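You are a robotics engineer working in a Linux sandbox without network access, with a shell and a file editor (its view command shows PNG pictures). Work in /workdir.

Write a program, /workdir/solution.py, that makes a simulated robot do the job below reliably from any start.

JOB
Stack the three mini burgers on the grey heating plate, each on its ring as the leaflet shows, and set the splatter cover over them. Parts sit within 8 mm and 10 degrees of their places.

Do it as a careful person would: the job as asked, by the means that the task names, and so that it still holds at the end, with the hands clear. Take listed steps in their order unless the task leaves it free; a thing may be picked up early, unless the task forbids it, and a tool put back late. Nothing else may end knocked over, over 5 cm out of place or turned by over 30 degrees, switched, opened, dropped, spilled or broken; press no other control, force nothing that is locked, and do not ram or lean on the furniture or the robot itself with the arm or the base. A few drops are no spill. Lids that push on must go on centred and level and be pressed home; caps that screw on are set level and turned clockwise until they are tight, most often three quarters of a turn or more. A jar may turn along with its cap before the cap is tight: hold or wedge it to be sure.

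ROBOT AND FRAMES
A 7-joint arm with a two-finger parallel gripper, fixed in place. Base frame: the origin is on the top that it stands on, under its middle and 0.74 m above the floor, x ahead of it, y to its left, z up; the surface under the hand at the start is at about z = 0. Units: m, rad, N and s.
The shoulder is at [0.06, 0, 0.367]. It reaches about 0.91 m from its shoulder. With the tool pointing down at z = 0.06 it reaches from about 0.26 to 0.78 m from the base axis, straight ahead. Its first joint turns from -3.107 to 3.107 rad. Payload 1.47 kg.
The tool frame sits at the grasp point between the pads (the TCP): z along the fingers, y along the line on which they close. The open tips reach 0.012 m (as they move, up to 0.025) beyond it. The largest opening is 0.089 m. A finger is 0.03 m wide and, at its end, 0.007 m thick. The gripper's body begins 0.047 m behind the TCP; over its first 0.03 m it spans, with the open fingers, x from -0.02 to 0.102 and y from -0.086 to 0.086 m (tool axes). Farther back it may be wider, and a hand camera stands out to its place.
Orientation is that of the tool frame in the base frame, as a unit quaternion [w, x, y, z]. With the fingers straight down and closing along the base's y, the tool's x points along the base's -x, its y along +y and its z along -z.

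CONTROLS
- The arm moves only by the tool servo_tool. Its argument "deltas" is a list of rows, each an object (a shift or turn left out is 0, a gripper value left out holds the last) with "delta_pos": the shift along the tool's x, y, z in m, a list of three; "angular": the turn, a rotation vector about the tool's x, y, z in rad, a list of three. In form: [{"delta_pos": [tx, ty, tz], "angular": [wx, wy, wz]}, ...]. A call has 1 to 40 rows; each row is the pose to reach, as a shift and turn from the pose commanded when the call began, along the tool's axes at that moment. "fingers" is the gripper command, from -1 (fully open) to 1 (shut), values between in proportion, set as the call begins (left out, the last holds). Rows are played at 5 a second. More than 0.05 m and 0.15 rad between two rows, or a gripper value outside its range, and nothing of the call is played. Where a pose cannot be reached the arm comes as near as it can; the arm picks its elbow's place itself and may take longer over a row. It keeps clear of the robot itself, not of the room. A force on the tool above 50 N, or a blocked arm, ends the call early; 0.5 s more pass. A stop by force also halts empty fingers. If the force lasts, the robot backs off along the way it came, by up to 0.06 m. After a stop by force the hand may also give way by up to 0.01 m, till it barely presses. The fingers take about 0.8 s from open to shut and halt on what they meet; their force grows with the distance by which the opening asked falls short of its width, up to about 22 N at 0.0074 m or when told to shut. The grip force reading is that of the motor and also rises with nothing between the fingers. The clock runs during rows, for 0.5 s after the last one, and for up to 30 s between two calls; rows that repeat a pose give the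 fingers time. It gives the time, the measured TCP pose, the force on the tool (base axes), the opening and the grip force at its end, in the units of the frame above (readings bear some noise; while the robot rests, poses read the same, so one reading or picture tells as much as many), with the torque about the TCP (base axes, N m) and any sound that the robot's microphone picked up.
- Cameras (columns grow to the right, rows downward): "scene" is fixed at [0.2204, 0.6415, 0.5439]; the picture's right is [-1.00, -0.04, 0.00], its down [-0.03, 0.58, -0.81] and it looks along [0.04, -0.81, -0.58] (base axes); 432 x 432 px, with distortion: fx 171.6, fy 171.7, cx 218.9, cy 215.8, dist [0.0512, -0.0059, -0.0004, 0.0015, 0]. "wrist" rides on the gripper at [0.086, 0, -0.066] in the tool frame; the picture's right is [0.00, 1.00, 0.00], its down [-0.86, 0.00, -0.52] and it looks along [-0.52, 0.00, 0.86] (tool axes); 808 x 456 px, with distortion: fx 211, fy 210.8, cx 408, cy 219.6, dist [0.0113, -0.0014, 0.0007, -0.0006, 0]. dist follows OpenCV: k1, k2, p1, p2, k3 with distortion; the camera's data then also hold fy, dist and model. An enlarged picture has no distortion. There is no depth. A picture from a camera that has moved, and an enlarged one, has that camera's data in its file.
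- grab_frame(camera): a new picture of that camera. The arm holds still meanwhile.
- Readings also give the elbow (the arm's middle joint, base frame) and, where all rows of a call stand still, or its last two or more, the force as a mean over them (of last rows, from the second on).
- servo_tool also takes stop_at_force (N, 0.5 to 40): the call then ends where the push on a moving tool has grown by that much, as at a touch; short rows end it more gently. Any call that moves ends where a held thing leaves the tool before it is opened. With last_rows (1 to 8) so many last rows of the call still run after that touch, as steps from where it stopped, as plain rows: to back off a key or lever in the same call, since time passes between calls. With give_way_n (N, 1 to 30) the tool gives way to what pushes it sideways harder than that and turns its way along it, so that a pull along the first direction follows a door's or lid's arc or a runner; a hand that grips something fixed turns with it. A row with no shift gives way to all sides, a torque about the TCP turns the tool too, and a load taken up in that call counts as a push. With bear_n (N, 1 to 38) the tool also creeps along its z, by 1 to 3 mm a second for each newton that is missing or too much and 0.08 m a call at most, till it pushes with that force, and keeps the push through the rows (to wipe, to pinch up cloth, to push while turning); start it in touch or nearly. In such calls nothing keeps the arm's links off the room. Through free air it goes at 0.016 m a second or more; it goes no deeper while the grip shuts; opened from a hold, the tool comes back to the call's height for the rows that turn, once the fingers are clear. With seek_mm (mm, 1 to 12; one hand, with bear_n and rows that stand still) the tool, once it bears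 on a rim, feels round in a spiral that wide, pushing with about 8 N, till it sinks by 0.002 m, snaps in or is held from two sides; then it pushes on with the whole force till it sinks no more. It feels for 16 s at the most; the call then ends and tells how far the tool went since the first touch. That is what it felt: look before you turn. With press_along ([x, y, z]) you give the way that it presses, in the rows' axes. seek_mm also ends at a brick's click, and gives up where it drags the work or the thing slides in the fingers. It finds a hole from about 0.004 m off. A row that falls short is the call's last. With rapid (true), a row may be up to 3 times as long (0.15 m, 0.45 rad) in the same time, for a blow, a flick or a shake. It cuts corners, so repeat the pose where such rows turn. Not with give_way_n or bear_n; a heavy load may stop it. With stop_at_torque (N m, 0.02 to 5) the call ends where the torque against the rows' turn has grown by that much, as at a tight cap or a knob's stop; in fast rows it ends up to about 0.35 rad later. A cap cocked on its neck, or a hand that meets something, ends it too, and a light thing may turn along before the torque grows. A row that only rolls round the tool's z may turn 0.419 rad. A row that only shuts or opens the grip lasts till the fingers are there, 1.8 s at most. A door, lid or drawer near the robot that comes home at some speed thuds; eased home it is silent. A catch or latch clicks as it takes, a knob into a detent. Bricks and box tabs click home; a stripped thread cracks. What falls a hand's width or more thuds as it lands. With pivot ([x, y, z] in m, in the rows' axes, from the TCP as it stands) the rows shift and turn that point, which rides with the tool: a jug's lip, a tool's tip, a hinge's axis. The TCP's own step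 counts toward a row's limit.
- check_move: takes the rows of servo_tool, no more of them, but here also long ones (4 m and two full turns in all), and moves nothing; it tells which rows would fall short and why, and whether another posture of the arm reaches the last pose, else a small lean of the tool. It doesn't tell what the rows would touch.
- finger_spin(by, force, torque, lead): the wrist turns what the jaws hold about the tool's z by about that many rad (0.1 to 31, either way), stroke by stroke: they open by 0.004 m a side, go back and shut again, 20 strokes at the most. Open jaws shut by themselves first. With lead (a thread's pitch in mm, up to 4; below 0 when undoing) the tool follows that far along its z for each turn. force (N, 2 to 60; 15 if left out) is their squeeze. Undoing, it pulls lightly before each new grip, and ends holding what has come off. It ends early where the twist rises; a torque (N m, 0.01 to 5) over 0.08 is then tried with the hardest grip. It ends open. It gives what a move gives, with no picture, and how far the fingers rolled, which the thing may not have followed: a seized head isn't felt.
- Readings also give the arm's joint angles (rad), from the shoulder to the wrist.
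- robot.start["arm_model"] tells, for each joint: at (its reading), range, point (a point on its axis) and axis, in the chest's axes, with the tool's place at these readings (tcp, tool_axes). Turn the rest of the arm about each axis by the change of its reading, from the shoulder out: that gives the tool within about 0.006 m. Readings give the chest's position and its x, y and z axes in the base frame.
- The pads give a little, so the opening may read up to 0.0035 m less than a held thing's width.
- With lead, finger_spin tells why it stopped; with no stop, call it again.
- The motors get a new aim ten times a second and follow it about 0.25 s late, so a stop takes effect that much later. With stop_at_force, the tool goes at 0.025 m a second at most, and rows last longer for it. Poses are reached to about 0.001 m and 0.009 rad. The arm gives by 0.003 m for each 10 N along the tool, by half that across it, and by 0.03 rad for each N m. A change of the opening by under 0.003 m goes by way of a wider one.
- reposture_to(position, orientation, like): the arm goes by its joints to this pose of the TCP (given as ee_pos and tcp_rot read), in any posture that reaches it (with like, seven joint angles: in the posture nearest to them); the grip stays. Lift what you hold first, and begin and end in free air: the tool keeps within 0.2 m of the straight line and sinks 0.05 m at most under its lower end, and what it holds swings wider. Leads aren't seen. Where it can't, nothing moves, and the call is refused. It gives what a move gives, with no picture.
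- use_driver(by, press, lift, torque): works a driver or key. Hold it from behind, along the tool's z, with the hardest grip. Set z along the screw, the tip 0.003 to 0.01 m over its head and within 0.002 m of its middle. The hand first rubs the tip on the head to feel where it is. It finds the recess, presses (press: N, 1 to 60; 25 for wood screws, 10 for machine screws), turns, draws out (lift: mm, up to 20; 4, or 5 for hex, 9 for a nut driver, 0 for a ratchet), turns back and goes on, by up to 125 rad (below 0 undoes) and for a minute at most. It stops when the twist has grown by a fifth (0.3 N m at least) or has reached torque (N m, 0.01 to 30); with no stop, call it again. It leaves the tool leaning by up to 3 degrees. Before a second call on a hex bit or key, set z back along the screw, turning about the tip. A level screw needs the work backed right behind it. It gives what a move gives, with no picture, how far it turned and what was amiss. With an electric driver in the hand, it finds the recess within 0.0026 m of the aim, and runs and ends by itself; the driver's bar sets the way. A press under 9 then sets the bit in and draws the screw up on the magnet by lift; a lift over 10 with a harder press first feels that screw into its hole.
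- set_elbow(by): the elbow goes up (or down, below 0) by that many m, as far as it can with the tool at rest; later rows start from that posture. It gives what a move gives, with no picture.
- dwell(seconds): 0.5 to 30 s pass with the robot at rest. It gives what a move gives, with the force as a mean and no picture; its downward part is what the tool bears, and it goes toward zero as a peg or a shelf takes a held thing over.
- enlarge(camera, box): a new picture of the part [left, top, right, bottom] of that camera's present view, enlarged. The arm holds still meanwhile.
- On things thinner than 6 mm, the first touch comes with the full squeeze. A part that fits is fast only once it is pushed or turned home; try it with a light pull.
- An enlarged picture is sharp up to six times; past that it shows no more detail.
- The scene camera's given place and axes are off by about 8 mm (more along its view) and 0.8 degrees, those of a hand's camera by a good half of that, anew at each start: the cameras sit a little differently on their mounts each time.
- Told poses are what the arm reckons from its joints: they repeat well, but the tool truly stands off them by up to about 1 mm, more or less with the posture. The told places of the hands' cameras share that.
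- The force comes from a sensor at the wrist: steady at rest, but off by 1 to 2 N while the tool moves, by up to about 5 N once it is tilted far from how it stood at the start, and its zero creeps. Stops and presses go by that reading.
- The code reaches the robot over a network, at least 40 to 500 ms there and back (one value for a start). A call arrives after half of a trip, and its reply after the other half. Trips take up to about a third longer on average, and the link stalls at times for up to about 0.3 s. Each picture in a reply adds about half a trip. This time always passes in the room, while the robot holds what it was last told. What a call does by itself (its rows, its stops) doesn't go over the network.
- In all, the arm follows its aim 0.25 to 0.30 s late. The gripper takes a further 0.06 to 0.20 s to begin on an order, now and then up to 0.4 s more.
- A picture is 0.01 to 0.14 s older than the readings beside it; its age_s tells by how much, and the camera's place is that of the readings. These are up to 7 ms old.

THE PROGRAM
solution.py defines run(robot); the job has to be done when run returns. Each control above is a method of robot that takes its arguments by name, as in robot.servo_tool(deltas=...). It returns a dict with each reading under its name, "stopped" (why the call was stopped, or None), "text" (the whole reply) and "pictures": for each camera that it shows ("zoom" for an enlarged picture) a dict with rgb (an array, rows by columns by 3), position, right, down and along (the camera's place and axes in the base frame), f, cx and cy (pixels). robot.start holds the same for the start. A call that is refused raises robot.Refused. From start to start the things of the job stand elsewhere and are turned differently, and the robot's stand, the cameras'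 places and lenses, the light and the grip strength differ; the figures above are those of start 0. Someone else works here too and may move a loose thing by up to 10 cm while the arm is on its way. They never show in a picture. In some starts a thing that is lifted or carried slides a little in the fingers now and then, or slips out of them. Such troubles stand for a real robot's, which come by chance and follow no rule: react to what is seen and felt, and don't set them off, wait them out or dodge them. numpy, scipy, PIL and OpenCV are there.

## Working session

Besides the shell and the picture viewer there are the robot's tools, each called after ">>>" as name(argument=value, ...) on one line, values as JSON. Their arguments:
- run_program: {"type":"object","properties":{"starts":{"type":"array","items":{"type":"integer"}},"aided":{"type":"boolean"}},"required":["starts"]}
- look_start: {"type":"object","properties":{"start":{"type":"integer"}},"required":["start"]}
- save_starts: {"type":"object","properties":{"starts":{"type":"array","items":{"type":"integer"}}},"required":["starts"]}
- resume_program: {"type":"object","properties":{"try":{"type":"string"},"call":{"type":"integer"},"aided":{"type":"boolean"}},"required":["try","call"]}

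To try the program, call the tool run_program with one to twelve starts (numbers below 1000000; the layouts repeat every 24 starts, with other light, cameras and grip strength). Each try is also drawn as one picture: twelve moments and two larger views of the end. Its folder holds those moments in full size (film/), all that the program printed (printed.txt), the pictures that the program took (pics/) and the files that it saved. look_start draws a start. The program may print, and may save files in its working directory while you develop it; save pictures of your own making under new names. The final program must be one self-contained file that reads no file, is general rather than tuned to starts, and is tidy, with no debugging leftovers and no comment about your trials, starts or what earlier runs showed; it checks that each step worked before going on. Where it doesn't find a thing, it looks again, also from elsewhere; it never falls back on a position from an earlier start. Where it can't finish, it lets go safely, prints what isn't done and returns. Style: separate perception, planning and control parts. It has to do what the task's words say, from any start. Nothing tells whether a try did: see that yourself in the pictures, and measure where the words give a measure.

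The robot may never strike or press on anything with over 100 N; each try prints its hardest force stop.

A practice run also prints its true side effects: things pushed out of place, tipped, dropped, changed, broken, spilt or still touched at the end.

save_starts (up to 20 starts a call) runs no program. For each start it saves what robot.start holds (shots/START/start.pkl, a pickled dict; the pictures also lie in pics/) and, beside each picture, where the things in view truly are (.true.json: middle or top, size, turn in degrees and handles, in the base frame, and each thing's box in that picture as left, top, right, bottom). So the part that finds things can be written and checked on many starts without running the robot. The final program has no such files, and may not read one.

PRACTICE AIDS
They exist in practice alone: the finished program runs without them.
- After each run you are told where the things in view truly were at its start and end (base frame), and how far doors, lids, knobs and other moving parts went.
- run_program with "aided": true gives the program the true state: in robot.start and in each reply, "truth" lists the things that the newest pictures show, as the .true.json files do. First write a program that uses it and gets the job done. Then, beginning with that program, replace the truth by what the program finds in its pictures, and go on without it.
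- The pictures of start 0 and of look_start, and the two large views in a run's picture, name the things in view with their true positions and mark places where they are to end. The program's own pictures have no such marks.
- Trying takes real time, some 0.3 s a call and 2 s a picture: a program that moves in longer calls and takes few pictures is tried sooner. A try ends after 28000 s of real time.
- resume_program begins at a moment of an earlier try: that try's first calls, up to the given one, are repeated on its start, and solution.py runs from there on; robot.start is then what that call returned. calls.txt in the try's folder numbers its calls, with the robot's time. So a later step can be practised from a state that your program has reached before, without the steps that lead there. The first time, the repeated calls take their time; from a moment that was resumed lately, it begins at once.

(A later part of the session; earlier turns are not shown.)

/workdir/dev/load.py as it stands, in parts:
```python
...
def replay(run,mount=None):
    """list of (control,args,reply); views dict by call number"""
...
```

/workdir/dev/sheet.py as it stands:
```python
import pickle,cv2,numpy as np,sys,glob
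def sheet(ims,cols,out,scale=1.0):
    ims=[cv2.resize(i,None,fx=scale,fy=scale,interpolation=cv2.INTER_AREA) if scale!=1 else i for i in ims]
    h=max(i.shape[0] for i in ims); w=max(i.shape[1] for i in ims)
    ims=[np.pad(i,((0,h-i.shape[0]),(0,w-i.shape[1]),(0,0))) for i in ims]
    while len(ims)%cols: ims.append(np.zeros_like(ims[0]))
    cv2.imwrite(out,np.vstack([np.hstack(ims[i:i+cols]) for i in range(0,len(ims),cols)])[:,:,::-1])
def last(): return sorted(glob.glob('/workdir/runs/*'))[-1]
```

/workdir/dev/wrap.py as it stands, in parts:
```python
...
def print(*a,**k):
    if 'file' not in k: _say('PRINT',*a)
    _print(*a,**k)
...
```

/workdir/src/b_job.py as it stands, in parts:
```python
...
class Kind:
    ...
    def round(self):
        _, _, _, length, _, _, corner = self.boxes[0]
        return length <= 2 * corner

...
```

>>> run_program(starts=[49,50,59,56,60,109,110,111,112,113,114,118], aided=true)

```text
start 49: the program ran to its end; ended at 592 s after 409 calls; force stops 0; side effects: none; picture: runs/022_start49/film.png
truly, at the start (base frame, m): heating plate middle [0.273, -0.2, 0.007], turned -90.0 degrees; mini bun base middle [0.311, 0.203, 0.018], turned 98.0 degrees; mini patty middle [0.59, -0.572, 0.006], turned -68.0 degrees; cheddar square middle [0.414, -0.608, 0.02], turned -90.0 degrees; tomato slice middle [0.301, -0.557, 0.015], turned -101.0 degrees; mini bun top middle [0.344, -0.001, 0.022], turned 135.0 degrees; mini bun base middle [0.475, 0.008, 0.008], turned -3.0 degrees; mini patty middle [0.245, -0.474, 0.016], turned -170.0 degrees; cheddar square middle [0.414, -0.52, 0.02], turned -90.0 degrees; mini patty middle [0.344, -0.738, 0.006], turned -101.0 degrees; mini bun top middle [0.44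, 0.097, 0.012], turned -157.0 degrees; mini bun base middle [0.327, 0.336, 0.008], turned 24.0 degrees; chicken fillet middle [0.282, -0.197, 0.014], turned 6.0 degrees; onion ring middle [0.217, -0.391, 0.016], turned 173.0 degrees; cheddar square middle [0.414, -0.432, 0.02], turned -90.0 degrees; mini bun top middle [0.417, 0.197, 0.019], turned 22.0 degrees
truly, at the end (base frame, m): heating plate middle [0.273, -0.201, 0.007], turned -90.0 degrees; mini bun base middle [0.272, -0.2, 0.014], turned 9.0 degrees; mini patty middle [0.273, -0.116, 0.028], turned 7.0 degrees; cheddar square middle [0.273, -0.287, 0.051], turned -89.0 degrees; tomato slice middle [0.274, -0.115, 0.042], turned -87.0 degrees; mini bun top middle [0.272, -0.115, 0.059], turned 90.0 degrees; mini bun base middle [0.273, -0.116, 0.014], turned 12.0 degrees; mini patty middle [0.272, -0.201, 0.028], turned -133.0 degrees; cheddar square middle [0.273, -0.115, 0.036], turned 2.0 degrees; mini patty middle [0.273, -0.2, 0.044], turned -102.0 degrees; mini bun top middle [0.272, -0.202, 0.062], turned 158.0 degrees; mini bun base middle [0.273, -0.287, 0.014], turned -81.0 degrees; chicken fillet middle [0.274, -0.287, 0.029], turned 5.0 degrees; cheddar square middle [0.274, -0.201, 0.036], turned 2.0 degrees; mini bun top middle [0.272, -0.287, 0.065], turned -40.0 degrees; splatter cover middle [0.275, -0.203, 0.057], turned -90.0 degrees
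Trouble: the hand does not get where it should.
Done: the three burgers are stacked and covered.

start 50: the program ran to its end; ended at 698 s after 457 calls; force stops 0; side effects: none; picture: runs/022_start50/film.png
truly, at the start (base frame, m): heating plate middle [0.236, -0.125, 0.007], turned -90.0 degrees; mini bun base middle [0.295, 0.051, 0.018], turned 162.0 degrees; mini patty middle [0.29, -0.584, 0.016], turned 87.0 degrees; cheddar square middle [0.452, -0.551, 0.02], turned -86.0 degrees; tomato slice middle [0.088, -0.269, 0.005], turned -18.0 degrees; mini bun top middle [0.22, 0.216, 0.022], turned 162.0 degrees; mini bun base middle [0.425, 0.056, 0.008], turned 67.0 degrees; mini patty middle [0.302, -0.418, 0.016], turned -79.0 degrees; cheddar square middle [0.445, -0.463, 0.02], turned -86.0 degrees; mini patty middle [0.235, -0.131, 0.012], turned 122.0 degrees; mini bun top middle [0.434, 0.155, 0.012], turned -151.0 degrees; mini bun base middle [0.49, 0.308, 0.008], turned -157.0 degrees; chicken fillet middle [0.258, -0.235, 0.014], turned 90.0 degrees; onion ring middle [0.064, -0.483, 0.006], turned -86.0 degrees; cheddar square middle [0.439, -0.375, 0.02], turned -86.0 degrees; mini bun top middle [0.213, 0.348, 0.018], turned 76.0 degrees
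truly, at the end (base frame, m): heating plate middle [0.236, -0.126, 0.007], turned -90.0 degrees; mini bun base middle [0.236, -0.04, 0.014], turned -167.0 degrees; mini patty middle [0.236, -0.125, 0.044], turned 132.0 degrees; cheddar square middle [0.237, -0.212, 0.051], turned -90.0 degrees; mini bun top middle [0.236, -0.041, 0.059], turned 145.0 degrees; mini bun base middle [0.236, -0.125, 0.014], turned -22.0 degrees; mini patty middle [0.236, -0.04, 0.028], turned -33.0 degrees; cheddar square middle [0.236, -0.039, 0.036], turned 0.0 degrees; mini patty middle [0.238, -0.126, 0.028], turned 120.0 degrees; mini bun top middle [0.236, -0.125, 0.062], turned 104.0 degrees; mini bun base middle [0.236, -0.211, 0.014], turned 127.0 degrees; chicken fillet middle [0.236, -0.211, 0.029], turned 60.0 degrees; cheddar square middle [0.237, -0.125, 0.036], turned 3.0 degrees; mini bun top middle [0.236, -0.21, 0.065], turned -74.0 degrees; splatter cover middle [0.236, -0.126, 0.057], turned -90.0 degrees; leaflet middle [0.647, -0.103, 0.133], turned -87.0 degrees
Done: the three burgers are stacked and covered.

start 59: the program ran to its end; ended at 787 s after 454 calls; force stops 0; side effects: none; picture: runs/022_start59/film.png
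truly, at the start (base frame, m): heating plate middle [0.291, 0.065, 0.007], turned -43.0 degrees; mini bun base middle [0.165, 0.224, 0.018], turned 130.0 degrees; mini patty middle [0.339, -0.009, 0.012], turned 44.0 degrees; cheddar square middle [0.687, -0.102, 0.02], turned -45.0 degrees; tomato slice middle [0.783, 0.01, 0.005], turned 85.0 degrees; mini bun top middle [0.286, 0.354, 0.012], turned 9.0 degrees; mini bun base middle [0.005, 0.249, 0.018], turned 5.0 degrees; mini patty middle [0.676, -0.261, 0.006], turned -104.0 degrees; cheddar square middle [0.625, -0.039, 0.02], turned -45.0 degrees; mini patty middle [0.282, 0.068, 0.012], turned -61.0 degrees; mini bun top middle [0.07, 0.569, 0.012], turned -154.0 degrees; mini bun base middle [-0.046, 0.46, 0.008], turned -4.0 degrees; chicken fillet middle [0.287, -0.112, 0.008], turned 54.0 degrees; onion ring middle [0.45, -0.298, 0.006], turned 112.0 degrees; cheddar square middle [0.563, 0.023, 0.02], turned -45.0 degrees; mini bun top middle [0.214, 0.434, 0.012], turned 110.0 degrees
truly, at the end (base frame, m): heating plate middle [0.291, 0.065, 0.007], turned -43.0 degrees; mini bun base middle [0.23, 0.124, 0.014], turned 73.0 degrees; mini patty middle [0.228, 0.123, 0.028], turned 45.0 degrees; cheddar square middle [0.356, 0.006, 0.051], turned 44.0 degrees; mini bun top middle [0.227, 0.123, 0.059], turned -28.0 degrees; mini bun base middle [0.293, 0.065, 0.014], turned -67.0 degrees; mini patty middle [0.291, 0.064, 0.044], turned -97.0 degrees; cheddar square middle [0.229, 0.124, 0.036], turned 50.0 degrees; mini patty middle [0.292, 0.065, 0.028], turned -59.0 degrees; mini bun top middle [0.354, 0.007, 0.065], turned 152.0 degrees; mini bun base middle [0.355, 0.007, 0.014], turned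 -121.0 degrees; chicken fillet middle [0.355, 0.007, 0.029], turned 71.0 degrees; onion ring middle [0.355, 0.007, 0.043], turned 175.0 degrees; cheddar square middle [0.292, 0.065, 0.036], turned 50.0 degrees; mini bun top middle [0.291, 0.065, 0.062], turned 66.0 degrees; splatter cover middle [0.291, 0.065, 0.057], turned -43.0 degrees
Trouble: the bun top is not in the hand.
Trouble: no part for the next step can be found or gripped.
Trouble: the bun top is not in the hand.
Done: the three burgers are stacked and covered.

start 56: the program ran to its end; ended at 536 s after 361 calls; force stops 0; side effects: none; picture: runs/022_start56/film.png
truly, at the start (base frame, m): heating plate middle [0.311, -0.204, 0.007], turned -89.0 degrees; mini bun base middle [0.264, 0.004, 0.018], turned 175.0 degrees; mini patty middle [0.216, -0.67, 0.012], turned 71.0 degrees; cheddar square middle [0.414, -0.608, 0.02], turned -90.0 degrees; tomato slice middle [0.528, -0.509, 0.005], turned 67.0 degrees; mini bun top middle [0.317, -0.219, 0.018], turned 144.0 degrees; mini bun base middle [0.55, 0.218, 0.008], turned -104.0 degrees; mini patty middle [0.178, -0.514, 0.012], turned 117.0 degrees; cheddar square middle [0.414, -0.52, 0.02], turned -90.0 degrees; mini patty middle [0.173, -0.277, 0.006], turned -34.0 degrees; mini bun top middle [0.432, 0.126, 0.012], turned -47.0 degrees; mini bun base middle [0.222, 0.137, 0.018], turned -174.0 degrees; chicken fillet middle [0.487, -0.708, 0.008], turned -168.0 degrees; onion ring middle [0.321, -0.556, 0.016], turned 47.0 degrees; cheddar square middle [0.414, -0.432, 0.02], turned -90.0 degrees; mini bun top middle [0.261, 0.257, 0.022], turned -69.0 degrees
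truly, at the end (base frame, m): heating plate middle [0.311, -0.204, 0.007], turned -89.0 degrees; mini bun base middle [0.31, -0.117, 0.014], turned 160.0 degrees; mini patty middle [0.311, -0.204, 0.044], turned 119.0 degrees; cheddar square middle [0.314, -0.291, 0.051], turned 1.0 degrees; tomato slice middle [0.311, -0.119, 0.042], turned 83.0 degrees; mini bun top middle [0.313, -0.29, 0.065], turned 114.0 degrees; mini bun base middle [0.313, -0.29, 0.014], turned -178.0 degrees; mini patty middle [0.31, -0.118, 0.028], turned 13.0 degrees; cheddar square middle [0.31, -0.118, 0.036], turned 1.0 degrees; mini patty middle [0.31, -0.202, 0.028], turned -3.0 degrees; mini bun top middle [0.309, -0.118, 0.059], turned -76.0 degrees; mini bun base middle [0.312, -0.203, 0.014], turned 117.0 degrees; chicken fillet middle [0.311, -0.289, 0.029], turned -153.0 degrees; cheddar square middle [0.312, -0.204, 0.036], turned 2.0 degrees; mini bun top middle [0.31, -0.204, 0.062], turned -83.0 degrees; splatter cover middle [0.313, -0.204, 0.057], turned 91.0 degrees
Done: the three burgers are stacked and covered.

start 60: the program ran to its end; ended at 543 s after 391 calls; force stops 0; side effects: none; picture: runs/022_start60/film.png
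truly, at the start (base frame, m): heating plate middle [0.293, -0.212, 0.007], turned -92.0 degrees; mini bun base middle [0.283, -0.144, 0.014], turned -130.0 degrees; mini patty middle [0.115, -0.598, 0.006], turned -174.0 degrees; cheddar square middle [0.414, -0.608, 0.02], turned -90.0 degrees; tomato slice middle [0.393, -0.736, 0.005], turned 73.0 degrees; mini bun top middle [0.383, 0.163, 0.022], turned -123.0 degrees; mini bun base middle [0.325, 0.305, 0.008], turned 47.0 degrees; mini patty middle [0.063, -0.415, 0.006], turned 4.0 degrees; cheddar square middle [0.414, -0.52, 0.02], turned -90.0 degrees; mini patty middle [0.176, -0.333, 0.006], turned 76.0 degrees; mini bun top middle [0.454, 0.044, 0.012], turned -144.0 degrees; mini bun base middle [0.268, 0.018, 0.018], turned -149.0 degrees; chicken fillet middle [0.266, -0.325, 0.016], turned -170.0 degrees; onion ring middle [0.533, -0.654, 0.006], turned -146.0 degrees; cheddar square middle [0.414, -0.432, 0.02], turned -90.0 degrees; mini bun top middle [0.489, 0.251, 0.012], turned -103.0 degrees
truly, at the end (base frame, m): heating plate middle [0.293, -0.212, 0.007], turned -92.0 degrees; mini bun base middle [0.296, -0.125, 0.014], turned -147.0 degrees; mini patty middle [0.293, -0.211, 0.044], turned -131.0 degrees; cheddar square middle [0.29, -0.297, 0.051], turned -92.0 degrees; mini bun top middle [0.292, -0.212, 0.062], turned 175.0 degrees; mini bun base middle [0.291, -0.298, 0.014], turned -45.0 degrees; mini patty middle [0.295, -0.125, 0.028], turned 62.0 degrees; cheddar square middle [0.297, -0.126, 0.036], turned -1.0 degrees; mini patty middle [0.293, -0.211, 0.028], turned 75.0 degrees; mini bun top middle [0.296, -0.126, 0.059], turned -175.0 degrees; mini bun base middle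 [0.293, -0.212, 0.014], turned 166.0 degrees; chicken fillet middle [0.29, -0.297, 0.029], turned 113.0 degrees; cheddar square middle [0.293, -0.212, 0.036], turned -89.0 degrees; mini bun top middle [0.29, -0.297, 0.065], turned 178.0 degrees; splatter cover middle [0.294, -0.211, 0.057], turned -92.0 degrees; leaflet middle [0.637, -0.271, 0.133], turned -96.0 degrees
Done: the three burgers are stacked and covered.

start 109: the program ran to its end; ended at 506 s after 335 calls; force stops 0; side effects: none; picture: runs/022_start109/film.png
truly, at the start (base frame, m): heating plate middle [0.273, -0.05, 0.007], turned -90.0 degrees; mini bun base middle [0.387, 0.031, 0.008], turned 92.0 degrees; mini patty middle [0.119, -0.435, 0.006], turned 106.0 degrees; cheddar square middle [0.414, -0.458, 0.02], turned -90.0 degrees; tomato slice middle [0.327, -0.293, 0.015], turned -64.0 degrees; mini bun top middle [0.251, 0.215, 0.022], turned 48.0 degrees; mini bun base middle [0.157, 0.386, 0.018], turned 20.0 degrees; mini patty middle [0.129, -0.275, 0.006], turned 81.0 degrees; cheddar square middle [0.414, -0.37, 0.02], turned -90.0 degrees; mini patty middle [0.564, -0.266, 0.006], turned -4.0 degrees; mini bun top middle [0.5, 0.24, 0.012], turned -15.0 degrees; mini bun base middle [0.159, 0.195, 0.018], turned -77.0 degrees; chicken fillet middle [0.153, -0.18, 0.008], turned 29.0 degrees; onion ring middle [0.408, -0.167, 0.006], turned -81.0 degrees; cheddar square middle [0.414, -0.282, 0.02], turned -90.0 degrees; mini bun top middle [0.292, 0.421, 0.018], turned -121.0 degrees
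truly, at the end (base frame, m): heating plate middle [0.273, -0.05, 0.007], turned -90.0 degrees; mini bun base middle [0.273, 0.036, 0.014], turned 107.0 degrees; mini patty middle [0.273, -0.05, 0.044], turned 152.0 degrees; mini bun top middle [0.274, 0.036, 0.059], turned 3.0 degrees; mini bun base middle [0.273, -0.136, 0.014], turned -116.0 degrees; mini patty middle [0.273, -0.05, 0.028], turned 141.0 degrees; cheddar square middle [0.274, 0.035, 0.036], turned 0.0 degrees; mini patty middle [0.272, 0.036, 0.028], turned 40.0 degrees; mini bun top middle [0.273, -0.05, 0.062], turned -105.0 degrees; mini bun base middle [0.274, -0.05, 0.014], turned -107.0 degrees; chicken fillet middle [0.273, -0.136, 0.029], turned 73.0 degrees; cheddar square middle [0.273, -0.051, 0.036], turned -3.0 degrees; mini bun top middle [0.274, -0.136, 0.065], turned 84.0 degrees; splatter cover middle [0.275, -0.052, 0.057], turned -90.0 degrees; leaflet middle [0.67, 0.018, 0.133], turned -91.0 degrees; fillings board middle [0.328, -0.37, 0.009], turned -90.0 degrees
Done: the three burgers are stacked and covered.

start 110: the program ran to its end; ended at 602 s after 359 calls; force stops 0; side effects: none; picture: runs/022_start110/film.png
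truly, at the start (base frame, m): heating plate middle [0.263, -0.053, 0.007], turned -92.0 degrees; mini bun base middle [0.268, -0.074, 0.014], turned -117.0 degrees; mini patty middle [0.457, -0.551, 0.006], turned 16.0 degrees; cheddar square middle [0.414, -0.458, 0.02], turned -90.0 degrees; tomato slice middle [0.126, -0.478, 0.005], turned -134.0 degrees; mini bun top middle [0.224, 0.319, 0.022], turned -147.0 degrees; mini bun base middle [0.384, 0.413, 0.008], turned -56.0 degrees; mini patty middle [0.289, -0.382, 0.016], turned 169.0 degrees; cheddar square middle [0.414, -0.37, 0.02], turned -90.0 degrees; mini patty middle [0.298, -0.232, 0.016], turned -63.0 degrees; mini bun top middle [0.171, 0.402, 0.022], turned -9.0 degrees; mini bun base middle [0.16, 0.185, 0.018], turned 103.0 degrees; chicken fillet middle [0.122, -0.256, 0.008], turned -11.0 degrees; onion ring middle [0.601, -0.343, 0.006], turned 10.0 degrees; cheddar square middle [0.414, -0.282, 0.02], turned -90.0 degrees; mini bun top middle [0.432, 0.32, 0.012], turned -16.0 degrees
truly, at the end (base frame, m): heating plate middle [0.263, -0.053, 0.007], turned -92.0 degrees; mini bun base middle [0.264, -0.053, 0.014], turned -149.0 degrees; mini patty middle [0.263, -0.053, 0.044], turned 44.0 degrees; cheddar square middle [0.261, -0.139, 0.051], turned 1.0 degrees; tomato slice middle [0.267, 0.034, 0.042], turned -25.0 degrees; mini bun top middle [0.224, 0.319, 0.022], turned -147.0 degrees; mini bun base middle [0.26, -0.139, 0.014], turned -148.0 degrees; mini patty middle [0.266, 0.033, 0.028], turned -133.0 degrees; cheddar square middle [0.267, 0.033, 0.036], turned -2.0 degrees; mini patty middle [0.263, -0.053, 0.028], turned -6.0 degrees; mini bun top middle [0.171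, 0.402, 0.022], turned -9.0 degrees; mini bun base middle [0.267, 0.034, 0.014], turned 146.0 degrees; chicken fillet middle [0.261, -0.139, 0.029], turned 45.0 degrees; onion ring middle [0.26, -0.138, 0.043], turned -6.0 degrees; cheddar square middle [0.263, -0.052, 0.036], turned -2.0 degrees; mini bun top middle [0.432, 0.32, 0.012], turned -16.0 degrees
Trouble: the tomato slice is not in the hand.
Trouble: the hand does not get where it should.
A viewpoint is left out: the hand does not get where it should.
A viewpoint is left out: the hand does not get where it should.
A viewpoint is left out: the hand does not get where it should.
A viewpoint is left out: the hand does not get where it should.
A viewpoint is left out: the hand does not get where it should.
Trouble: the table cannot be surveyed.
A viewpoint is left out: the hand does not get where it should.
A viewpoint is left out: the hand does not get where it should.
A viewpoint is left out: the hand does not get where it should.
A viewpoint is left out: the hand does not get where it should.
A viewpoint is left out: the hand does not get where it should.
Trouble: the table cannot be surveyed.
A viewpoint is left out: the hand does not get where it should.
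A viewpoint is left out: the hand does not get where it should.
A viewpoint is left out: the hand does not get where it should.
A viewpoint is left out: the hand does not get where it should.
A viewpoint is left out: the hand does not get where it should.
Trouble: the table cannot be surveyed.
A viewpoint is left out: the hand does not get where it should.
A viewpoint is left out: the hand does not get where it should.
A viewpoint is left out: the hand does not get where it should.
A viewpoint is left out: the hand does not get where it should.
A viewpoint is left out: the hand does not get where it should.
Trouble: the table cannot be surveyed.
A viewpoint is left out: the hand does not get where it should.
A viewpoint is left out: the hand does not get where it should.
A viewpoint is left out: the hand does not get where it should.
A viewpoint is left out: the hand does not get where it should.
A viewpoint is left out: the hand does not get where it should.
Trouble: the table cannot be surveyed.
A viewpoint is left out: the hand does not get where it should.
A viewpoint is left out: the hand does not get where it should.
A viewpoint is left out: the hand does not get where it should.
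A viewpoint is left out: the hand does not get where it should.
A viewpoint is left out: the hand does not get where it should.
Trouble: the table cannot be surveyed.
Not done: burger 1 lacks bun top
Not done: burger 2 lacks bun top
Not done: burger 3 lacks bun top
Not done: the cover is not in its place.

start 111: the program ran to its end; ended at 493 s after 357 calls; force stops 0; side effects: none; picture: runs/022_start111/film.png
truly, at the start (base frame, m): heating plate middle [0.282, 0.141, 0.007], turned -96.0 degrees; mini bun base middle [0.175, 0.562, 0.018], turned 151.0 degrees; mini patty middle [0.575, -0.187, 0.006], turned -135.0 degrees; cheddar square middle [0.414, -0.258, 0.02], turned -90.0 degrees; tomato slice middle [0.269, -0.157, 0.015], turned -19.0 degrees; mini bun top middle [0.469, 0.588, 0.012], turned 173.0 degrees; mini bun base middle [0.097, 0.416, 0.018], turned -41.0 degrees; mini patty middle [0.431, -0.4, 0.006], turned -112.0 degrees; cheddar square middle [0.414, -0.17, 0.02], turned -90.0 degrees; mini patty middle [0.233, -0.37, 0.006], turned 86.0 degrees; mini bun top middle [0.388, 0.552, 0.012], turned -173.0 degrees; mini bun base middle [0.192, 0.401, 0.018], turned 18.0 degrees; chicken fillet middle [0.328, -0.082, 0.018], turned -90.0 degrees; cheddar square middle [0.414, -0.082, 0.02], turned -90.0 degrees; mini bun top middle [0.452, 0.467, 0.012], turned 175.0 degrees; splatter cover middle [0.452, 0.178, 0.051], turned -103.0 degrees
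truly, at the end (base frame, m): heating plate middle [0.282, 0.141, 0.007], turned -96.0 degrees; mini bun base middle [0.275, 0.055, 0.014], turned 87.0 degrees; mini patty middle [0.282, 0.14, 0.028], turned -97.0 degrees; cheddar square middle [0.275, 0.055, 0.051], turned -3.0 degrees; tomato slice middle [0.292, 0.226, 0.042], turned 50.0 degrees; mini bun top middle [0.274, 0.054, 0.065], turned 166.0 degrees; mini bun base middle [0.283, 0.141, 0.014], turned -92.0 degrees; mini patty middle [0.282, 0.141, 0.044], turned -29.0 degrees; cheddar square middle [0.291, 0.227, 0.036], turned 81.0 degrees; mini patty middle [0.291, 0.226, 0.028], turned -159.0 degrees; mini bun top middle [0.283, 0.141, 0.062], turned -164.0 degrees; mini bun base middle [0.291, 0.225, 0.014], turned -17.0 degrees; chicken fillet middle [0.274, 0.055, 0.029], turned -51.0 degrees; onion ring middle [0.274, 0.056, 0.043], turned 104.0 degrees; cheddar square middle [0.284, 0.141, 0.036], turned -6.0 degrees; mini bun top middle [0.291, 0.227, 0.059], turned -160.0 degrees
Done: the three burgers are stacked and covered.

start 112: the program ran to its end; ended at 901 s after 571 calls; force stops 0; side effects: none; picture: runs/022_start112/film.png
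truly, at the start (base frame, m): heating plate middle [0.242, 0.061, 0.007], turned -93.0 degrees; mini bun base middle [0.269, 0.56, 0.008], turned -75.0 degrees; mini patty middle [0.533, -0.425, 0.006], turned 137.0 degrees; cheddar square middle [0.414, -0.358, 0.02], turned -90.0 degrees; tomato slice middle [0.288, -0.334, 0.015], turned 146.0 degrees; mini bun top middle [0.511, 0.294, 0.012], turned 106.0 degrees; mini bun base middle [0.226, 0.093, 0.014], turned 132.0 degrees; mini patty middle [0.237, -0.039, 0.012], turned 77.0 degrees; cheddar square middle [0.414, -0.27, 0.02], turned -90.0 degrees; mini patty middle [0.11, -0.405, 0.006], turned 13.0 degrees; mini bun top middle [0.221, 0.366, 0.022], turned -122.0 degrees; mini bun base middle [0.169, 0.496, 0.018], turned 121.0 degrees; chicken fillet middle [0.203, -0.258, 0.018], turned -112.0 degrees; onion ring middle [0.507, -0.257, 0.006], turned -50.0 degrees; cheddar square middle [0.414, -0.182, 0.02], turned -90.0 degrees; mini bun top middle [0.428, 0.442, 0.012], turned -107.0 degrees
truly, at the end (base frame, m): heating plate middle [0.242, 0.061, 0.007], turned -93.0 degrees; mini bun base middle [0.238, -0.025, 0.014], turned -166.0 degrees; mini patty middle [0.242, 0.061, 0.044], turned 179.0 degrees; cheddar square middle [0.236, -0.025, 0.051], turned -4.0 degrees; tomato slice middle [0.248, 0.147, 0.042], turned -113.0 degrees; mini bun top middle [0.383, 0.077, 0.09], turned 90.0 degrees; mini bun base middle [0.242, 0.067, 0.014], turned 156.0 degrees; mini patty middle [0.241, 0.061, 0.028], turned -96.0 degrees; cheddar square middle [0.247, 0.148, 0.036], turned 86.0 degrees; mini patty middle [0.248, 0.146, 0.028], turned 145.0 degrees; mini bun top middle [0.248, 0.147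, 0.059], turned -139.0 degrees; mini bun base middle [0.249, 0.147, 0.014], turned 88.0 degrees; chicken fillet middle [0.24, -0.025, 0.029], turned -57.0 degrees; onion ring middle [0.235, -0.024, 0.043], turned -37.0 degrees; cheddar square middle [0.243, 0.06, 0.036], turned -4.0 degrees; mini bun top middle [0.428, 0.442, 0.012], turned -107.0 degrees
etting down failed: the hand does not get where it should.
Setting down failed: the hand does not get where it should.
Setting down failed: the hand does not get where it should.
Setting down failed: the hand does not get where it should.
A viewpoint is left out: the hand does not get where it should.
A viewpoint is left out: the hand does not get where it should.
A viewpoint is left out: the hand does not get where it should.
A viewpoint is left out: the hand does not get where it should.
A viewpoint is left out: the hand does not get where it should.
Trouble: the table cannot be surveyed.
A viewpoint is left out: the hand does not get where it should.
A viewpoint is left out: the hand does not get where it should.
A viewpoint is left out: the hand does not get where it should.
A viewpoint is left out: the hand does not get where it should.
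A viewpoint is left out: the hand does not get where it should.
Trouble: the table cannot be surveyed.
A viewpoint is left out: the hand does not get where it should.
A viewpoint is left out: the hand does not get where it should.
A viewpoint is left out: the hand does not get where it should.
A viewpoint is left out: the hand does not get where it should.
A viewpoint is left out: the hand does not get where it should.
Trouble: the table cannot be surveyed.
A viewpoint is left out: the hand does not get where it should.
A viewpoint is left out: the hand does not get where it should.
A viewpoint is left out: the hand does not get where it should.
A viewpoint is left out: the hand does not get where it should.
A viewpoint is left out: the hand does not get where it should.
Trouble: the table cannot be surveyed.
A viewpoint is left out: the hand does not get where it should.
A viewpoint is left out: the hand does not get where it should.
A viewpoint is left out: the hand does not get where it should.
A viewpoint is left out: the hand does not get where it should.
A viewpoint is left out: the hand does not get where it should.
Trouble: the table cannot be surveyed.
A viewpoint is left out: the hand does not get where it should.
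A viewpoint is left out: the hand does not get where it should.
A viewpoint is left out: the hand does not get where it should.
A viewpoint is left out: the hand does not get where it should.
A viewpoint is left out: the hand does not get where it should.
Trouble: the table cannot be surveyed.
Not done: burger 2 lacks bun top
Not done: burger 3 lacks bun top
Not done: the cover is not in its place.

start 113: the program ran to its end; ended at 142 s after 78 calls; force stops 0; side effects: none; picture: runs/022_start113/film.png
truly, at the start (base frame, m): heating plate middle [0.294, -0.207, 0.007], turned -84.0 degrees; mini bun base middle [0.163, -0.018, 0.017], turned -100.0 degrees; mini patty middle [0.118, -0.501, 0.006], turned -105.0 degrees; cheddar square middle [0.414, -0.608, 0.02], turned -90.0 degrees; tomato slice middle [0.322, -0.437, 0.015], turned -91.0 degrees; mini bun top middle [0.422, 0.192, 0.012], turned 143.0 degrees; mini bun base middle [0.259, 0.014, 0.018], turned 73.0 degrees; mini patty middle [0.081, -0.25, 0.006], turned -179.0 degrees; cheddar square middle [0.414, -0.52, 0.02], turned -90.0 degrees; mini patty middle [0.165, -0.275, 0.006], turned 12.0 degrees; mini bun top middle [0.246, 0.093, 0.022], turned -99.0 degrees; mini bun base middle [0.297, 0.304, 0.008], turned -65.0 degrees; chicken fillet middle [0.217, -0.517, 0.018], turned 90.0 degrees; onion ring middle [0.142, -0.606, 0.006], turned 167.0 degrees; cheddar square middle [0.414, -0.432, 0.02], turned -90.0 degrees; mini bun top middle [0.474, 0.027, 0.012], turned 177.0 degrees
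truly, at the end (base frame, m): heating plate middle [0.294, -0.207, 0.007], turned -84.0 degrees; mini bun base middle [0.296, -0.208, 0.014], turned -152.0 degrees; mini patty middle [0.118, -0.501, 0.006], turned -105.0 degrees; cheddar square middle [0.414, -0.608, 0.02], turned -90.0 degrees; mini bun top middle [0.422, 0.192, 0.012], turned 143.0 degrees; mini bun base middle [0.285, -0.122, 0.014], turned 78.0 degrees; mini patty middle [0.081, -0.25, 0.006], turned -179.0 degrees; cheddar square middle [0.414, -0.52, 0.02], turned -90.0 degrees; mini patty middle [0.165, -0.275, 0.006], turned 12.0 degrees; mini bun top middle [0.246, 0.093, 0.022], turned -99.0 degrees; mini bun base middle [0.297, 0.304, 0.008], turned -65.0 degrees; onion ring middle [0.142, -0.606, 0.006], turned 167.0 degrees; cheddar square middle [0.414, -0.432, 0.02], turned -90.0 degrees; mini bun top middle [0.474, 0.027, 0.012], turned 177.0 degrees; splatter cover middle [0.458, -0.196, 0.051], turned -80.0 degrees; fillings board middle [0.328, -0.52, 0.009], turned -90.0 degrees
Trouble: the hand does not get where it should.
A viewpoint is left out: the hand does not get where it should.
A viewpoint is left out: the hand does not get where it should.
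A viewpoint is left out: the hand does not get where it should.
A viewpoint is left out: the hand does not get where it should.
A viewpoint is left out: the hand does not get where it should.
Trouble: the table cannot be surveyed.
A viewpoint is left out: the hand does not get where it should.
A viewpoint is left out: the hand does not get where it should.
A viewpoint is left out: the hand does not get where it should.
A viewpoint is left out: the hand does not get where it should.
A viewpoint is left out: the hand does not get where it should.
Trouble: the table cannot be surveyed.
A viewpoint is left out: the hand does not get where it should.
A viewpoint is left out: the hand does not get where it should.
A viewpoint is left out: the hand does not get where it should.
A viewpoint is left out: the hand does not get where it should.
A viewpoint is left out: the hand does not get where it should.
Trouble: the table cannot be surveyed.
A viewpoint is left out: the hand does not get where it should.
A viewpoint is left out: the hand does not get where it should.
A viewpoint is left out: the hand does not get where it should.
A viewpoint is left out: the hand does not get where it should.
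A viewpoint is left out: the hand does not get where it should.
Trouble: the table cannot be surveyed.
A viewpoint is left out: the hand does not get where it should.
A viewpoint is left out: the hand does not get where it should.
A viewpoint is left out: the hand does not get where it should.
A viewpoint is left out: the hand does not get where it should.
A viewpoint is left out: the hand does not get where it should.
Trouble: the table cannot be surveyed.
A viewpoint is left out: the hand does not get where it should.
A viewpoint is left out: the hand does not get where it should.
A viewpoint is left out: the hand does not get where it should.
A viewpoint is left out: the hand does not get where it should.
A viewpoint is left out: the hand does not get where it should.
Trouble: the table cannot be surveyed.
Not done: burger 1 lacks patty, cheddar square, tomato slice, bun top
Not done: burger 2 lacks patty, cheddar square, patty, bun top
Not done: burger 3 lacks bun base, chicken fillet, onion ring, cheddar square, bun top
Not done: the cover is not in its place.

start 114: the program ran to its end; ended at 730 s after 446 calls; force stops 0; side effects: none; picture: runs/022_start114/film.png
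truly, at the start (base frame, m): heating plate middle [0.25, 0.136, 0.007], turned -97.0 degrees; mini bun base middle [0.41, 0.641, 0.008], turned 17.0 degrees; mini patty middle [0.326, -0.204, 0.016], turned -123.0 degrees; cheddar square middle [0.414, -0.258, 0.02], turned -90.0 degrees; tomato slice middle [0.225, 0.029, 0.011], turned 61.0 degrees; mini bun top middle [0.265, 0.384, 0.022], turned -10.0 degrees; mini bun base middle [0.284, 0.199, 0.016], turned 33.0 degrees; mini patty middle [0.135, -0.192, 0.006], turned -70.0 degrees; cheddar square middle [0.414, -0.17, 0.02], turned -90.0 degrees; mini patty middle [0.368, -0.371, 0.006], turned 90.0 degrees; mini bun top middle [0.439, 0.398, 0.012], turned -157.0 degrees; mini bun base middle [0.427, 0.538, 0.008], turned 8.0 degrees; chicken fillet middle [0.217, -0.183, 0.018], turned -171.0 degrees; onion ring middle [0.641, -0.132, 0.006], turned 23.0 degrees; cheddar square middle [0.414, -0.082, 0.02], turned -90.0 degrees; mini bun top middle [0.242, 0.489, 0.022], turned -78.0 degrees
truly, at the end (base frame, m): heating plate middle [0.25, 0.136, 0.007], turned -97.0 degrees; mini bun base middle [0.239, 0.051, 0.014], turned -20.0 degrees; mini patty middle [0.259, 0.222, 0.028], turned -25.0 degrees; cheddar square middle [0.237, 0.051, 0.051], turned -5.0 degrees; tomato slice middle [0.259, 0.225, 0.042], turned 84.0 degrees; mini bun top middle [0.259, 0.22, 0.059], turned -33.0 degrees; mini bun base middle [0.259, 0.22, 0.014], turned 100.0 degrees; mini patty middle [0.249, 0.135, 0.028], turned 42.0 degrees; cheddar square middle [0.259, 0.222, 0.036], turned -97.0 degrees; mini patty middle [0.248, 0.136, 0.044], turned 173.0 degrees; mini bun top middle [0.249, 0.136, 0.062],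 turned -164.0 degrees; mini bun base middle [0.25, 0.137, 0.014], turned -15.0 degrees; chicken fillet middle [0.239, 0.051, 0.029], turned -133.0 degrees; onion ring middle [0.238, 0.051, 0.043], turned 46.0 degrees; cheddar square middle [0.249, 0.136, 0.036], turned 86.0 degrees; mini bun top middle [0.238, 0.05, 0.065], turned -71.0 degrees
Trouble: the hand does not get where it should.
Done: the three burgers are stacked and covered.

start 118: the program ran to its end; ended at 563 s after 374 calls; force stops 0; side effects: none; picture: runs/022_start118/film.png
truly, at the start (base frame, m): heating plate middle [0.288, 0.156, 0.007], turned -85.0 degrees; mini bun base middle [0.16, 0.065, 0.008], turned 107.0 degrees; mini patty middle [0.2, -0.037, 0.016], turned -118.0 degrees; cheddar square middle [0.414, -0.258, 0.02], turned -90.0 degrees; tomato slice middle [0.551, -0.105, 0.005], turned -95.0 degrees; mini bun top middle [0.3, 0.268, 0.02], turned -113.0 degrees; mini bun base middle [0.147, 0.648, 0.018], turned 91.0 degrees; mini patty middle [0.057, -0.263, 0.006], turned -101.0 degrees; cheddar square middle [0.414, -0.17, 0.02], turned -90.0 degrees; mini patty middle [0.139, -0.352, 0.006], turned -170.0 degrees; mini bun top middle [0.141, 0.43, 0.022], turned -132.0 degrees; mini bun base middle [0.414, 0.539, 0.008], turned 37.0 degrees; chicken fillet middle [0.236, -0.199, 0.018], turned -13.0 degrees; onion ring middle [0.331, -0.089, 0.016], turned 161.0 degrees; cheddar square middle [0.414, -0.082, 0.02], turned -90.0 degrees; mini bun top middle [0.288, 0.42, 0.018], turned 70.0 degrees
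truly, at the end (base frame, m): heating plate middle [0.288, 0.156, 0.007], turned -85.0 degrees; mini bun base middle [0.296, 0.071, 0.014], turned 172.0 degrees; mini patty middle [0.289, 0.156, 0.028], turned -66.0 degrees; cheddar square middle [0.297, 0.071, 0.051], turned 5.0 degrees; tomato slice middle [0.281, 0.242, 0.042], turned -44.0 degrees; mini bun top middle [0.28, 0.241, 0.059], turned 162.0 degrees; mini bun base middle [0.288, 0.156, 0.014], turned 51.0 degrees; mini patty middle [0.28, 0.241, 0.028], turned 24.0 degrees; cheddar square middle [0.281, 0.241, 0.036], turned 5.0 degrees; mini patty middle [0.288, 0.156, 0.044], turned -75.0 degrees; mini bun top middle [0.296, 0.07, 0.065], turned 142.0 degrees; mini bun base middle [0.279, 0.242, 0.014], turned 27.0 degrees; chicken fillet middle [0.295, 0.071, 0.029], turned 53.0 degrees; onion ring middle [0.295, 0.071, 0.043], turned -178.0 degrees; cheddar square middle [0.289, 0.156, 0.036], turned 5.0 degrees; mini bun top middle [0.288, 0.156, 0.062], turned 105.0 degrees
Done: the three burgers are stacked and covered.
```

```bash
cd /workdir; cat > dev/calls.py <<'EOF'
exec(open('/workdir/dev/load.py').read())
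run,lo,hi=sys.argv[1],int(sys.argv[2]),int(sys.argv[3])
L=pickle.load(open(glob.glob('/workdir/runs/%s/replay.pkl'%run)[0],'rb'))
for i,(n,k,r) in list(enumerate(L))[lo:hi+1]:
    if not isinstance(r,dict): print(i,n,'REFUSED',r[:70],np.round(k.get('position',[]),3),np.round(k.get('like',[]),2)); continue
    if 'width' not in r: print(i,n); continue
    print(i,n[:6],len(k.get('deltas',[])) or '','ask %.1f'%((1-k['fingers'])*44.5) if 'fingers' in k else '','t %.0f'%r['time_s'],np.round(r['ee_pos'],3),'q',np.round(r['joint angles'],2),'w %.1f/%.1f'%(r['width']*1e3,r['grip_force']),('want %s like %s'%(np.round(k['position'],3),np.round(k['like'],2))) if 'like' in k and (np.abs(np.array(k['like'])-r['joint angles']).max()>.15 or np.abs(np.array(k['position'])-r['ee_pos']).max()>.003) else '',(r['stopped'] or '')[:60])
EOF
for s in 110 112 113 114 49; do echo == $s; grep -B5 -m1 "Trouble: the hand does not" runs/022_start$s/dev.txt | cut -c1-190; done; python dev/calls.py 022_start113 60 80
```

```text
== 110
 560.6 let go twist 0.06 [ 1.08  0.11 -0.68  3.03  0.73  0.13 -0.55] [-0.1, 0.2, 0.3]
 563.0 #352 find tomato slice 1 True at [0.266  0.0345 0.042 ] tilt 0 ERR [-1.   0.5  0. ] true tilt 0 sup 0.89 sight 1.00
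 563.0 adopted tomato slice
 563.0 MOVE bun top [0.223 0.319 0.01 ] -> [0.2657 0.0336 0.047 ]
 563.0 #352 approach raised sups []
 563.0 PRINT Trouble: the hand does not get where it should.
== 112
 291.3 #165 find patty 2 True at [ 0.0995 -0.2577  0.0061] tilt 0 ERR [ 0.5 -0.7  0.1] true tilt 0 sup 0.91 sight 1.00
 291.3 grip twist 0.12 lean 0.00 in hand [ 0.   0.  24.1]
 299.1 squeeze 0.0520 0.0543 6.1
 300.2 REFUSED reposture_to it found no way there; nothing moved
 306.2 REFUSED reposture_to it found no way there; nothing moved
 312.0 PRINT Trouble: the hand does not get where it should.
== 113
 122.5 let go twist -0.23 [-0.08  1.05 -0.89  2.02 -2.18 -0.96  2.51] [0.3, 0.0, 0.0]
 123.8 #71 find bun base 1 True at [ 0.2955 -0.2081  0.0137] tilt 0 ERR [-0.5 -0.1 -0.3] true tilt 0 sup 1.00 sight 1.00
 123.8 adopted bun base
 123.8 MOVE bun base [ 0.297  0.305 -0.   ] -> [ 0.3038 -0.2924  0.006 ]
 123.8 #71 approach raised sups []
 123.8 PRINT Trouble: the hand does not get where it should.
== 114
 388.4 let go twist -2.53 [ 0.91  0.23 -0.02  2.84  0.2   0.05  2.38] [-0.1, -0.5, -0.1]
 390.5 #241 find cheddar square 1 True at [0.2592 0.2227 0.0355] tilt 0 ERR [ 0.2  0.7 -0.5] true tilt 0 yawerr 0.1 sup 0.89 sight 1.00
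 390.5 adopted cheddar square
 390.5 MOVE onion ring [ 0.64  -0.132 -0.   ] -> [0.239  0.0509 0.037 ]
 390.5 #241 approach raised sups []
 390.5 PRINT Trouble: the hand does not get where it should.
== 49
  73.8 #46 find bun base 1 True at [0.4759 0.0086 0.0077] tilt 0 ERR [ 0.9  0.6 -0.3] true tilt 0 sup 1.00 sight 1.00
  73.8 #46 find bun base 2 True at [0.4758 0.0085 0.0076] tilt 0 ERR [ 0.8  0.5 -0.4] true tilt 0 sup 1.00 sight 1.00
  73.8 grip twist -0.02 lean 0.00 in hand [ 0.   0.  24.2]
  81.8 squeeze 0.0514 0.0524 0.4
  83.6 #52 STOP servo_tool stopped in row 1: the held thing left the tool; the commanded pose is now the measured one None [0.1, 0.3, -0.1]
  85.0 PRINT Trouble: the hand does not get where it should.
60 servo_ 2  t 111 [ 0.367 -0.178  0.138] q [ 0.44  0.43 -1.1   2.37 -2.43 -0.44  2.29] w 52.0/1.7  
61 servo_ 2  t 112 [ 0.34  -0.173  0.134] q [ 0.4   0.47 -1.11  2.37 -2.43 -0.55  2.3 ] w 52.0/1.0  
62 servo_ 2  t 114 [ 0.318 -0.155  0.131] q [ 0.31  0.49 -1.07  2.37 -2.41 -0.66  2.25] w 52.0/0.6  
63 servo_ 3  t 115 [ 0.307 -0.183  0.128] q [ 0.14  0.69 -1.06  2.22 -2.34 -0.89  2.36] w 52.0/1.5  
64 servo_ 3  t 116 [ 0.296 -0.207  0.13 ] q [ 0.01  0.87 -1.06  2.06 -2.32 -1.11  2.53] w 52.0/1.3  
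65 servo_ 2  t 117 [ 0.295 -0.209  0.088] q [-0.07  0.93 -0.96  2.05 -2.25 -1.04  2.49] w 52.0/1.2  
66 grab_frame
67 servo_ 2  t 119 [ 0.298 -0.208  0.055] q [-0.05  1.02 -0.92  2.02 -2.21 -0.99  2.52] w 52.0/1.6  
68 servo_ 9  t 121 [ 0.297 -0.208  0.038] q [-0.08  1.05 -0.89  2.02 -2.18 -0.96  2.51] w 52.0/1.3  
69 servo_ 1 ask 71.4 t 122 [ 0.297 -0.208  0.038] q [-0.08  1.05 -0.89  2.02 -2.18 -0.96  2.51] w 71.6/0.0  
70 servo_ 3  t 124 [ 0.297 -0.208  0.088] q [-0.    0.96 -1.    2.05 -2.26 -1.03  2.54] w 71.6/0.1  
71 grab_frame
72 servo_ 1 ask 89.0 t 126 [ 0.297 -0.208  0.087] q [-0.    0.96 -1.    2.05 -2.26 -1.03  2.54] w 88.8/0.0  
73 servo_ 1 ask 89.0 t 128 [ 0.297 -0.208  0.087] q [-0.    0.96 -1.    2.05 -2.26 -1.03  2.54] w 88.8/0.1  
74 servo_ 1 ask 89.0 t 131 [ 0.297 -0.208  0.087] q [-0.    0.96 -1.    2.05 -2.26 -1.03  2.54] w 88.8/0.0  
75 servo_ 1 ask 89.0 t 133 [ 0.297 -0.208  0.087] q [-0.    0.96 -1.    2.05 -2.26 -1.03  2.54] w 88.8/0.0  
76 servo_ 1 ask 89.0 t 136 [ 0.297 -0.208  0.087] q [-0.    0.96 -1.    2.05 -2.26 -1.03  2.54] w 88.8/0.1  
77 servo_ 1 ask 89.0 t 138 [ 0.297 -0.208  0.087] q [-0.    0.96 -1.    2.05 -2.26 -1.03  2.54] w 88.8/0.1  
78 servo_ 4  t 142 [ 0.297 -0.208  0.188] q [ 0.13  0.79 -1.18  2.04 -2.44 -1.19  2.65] w 88.8/0.1  
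```

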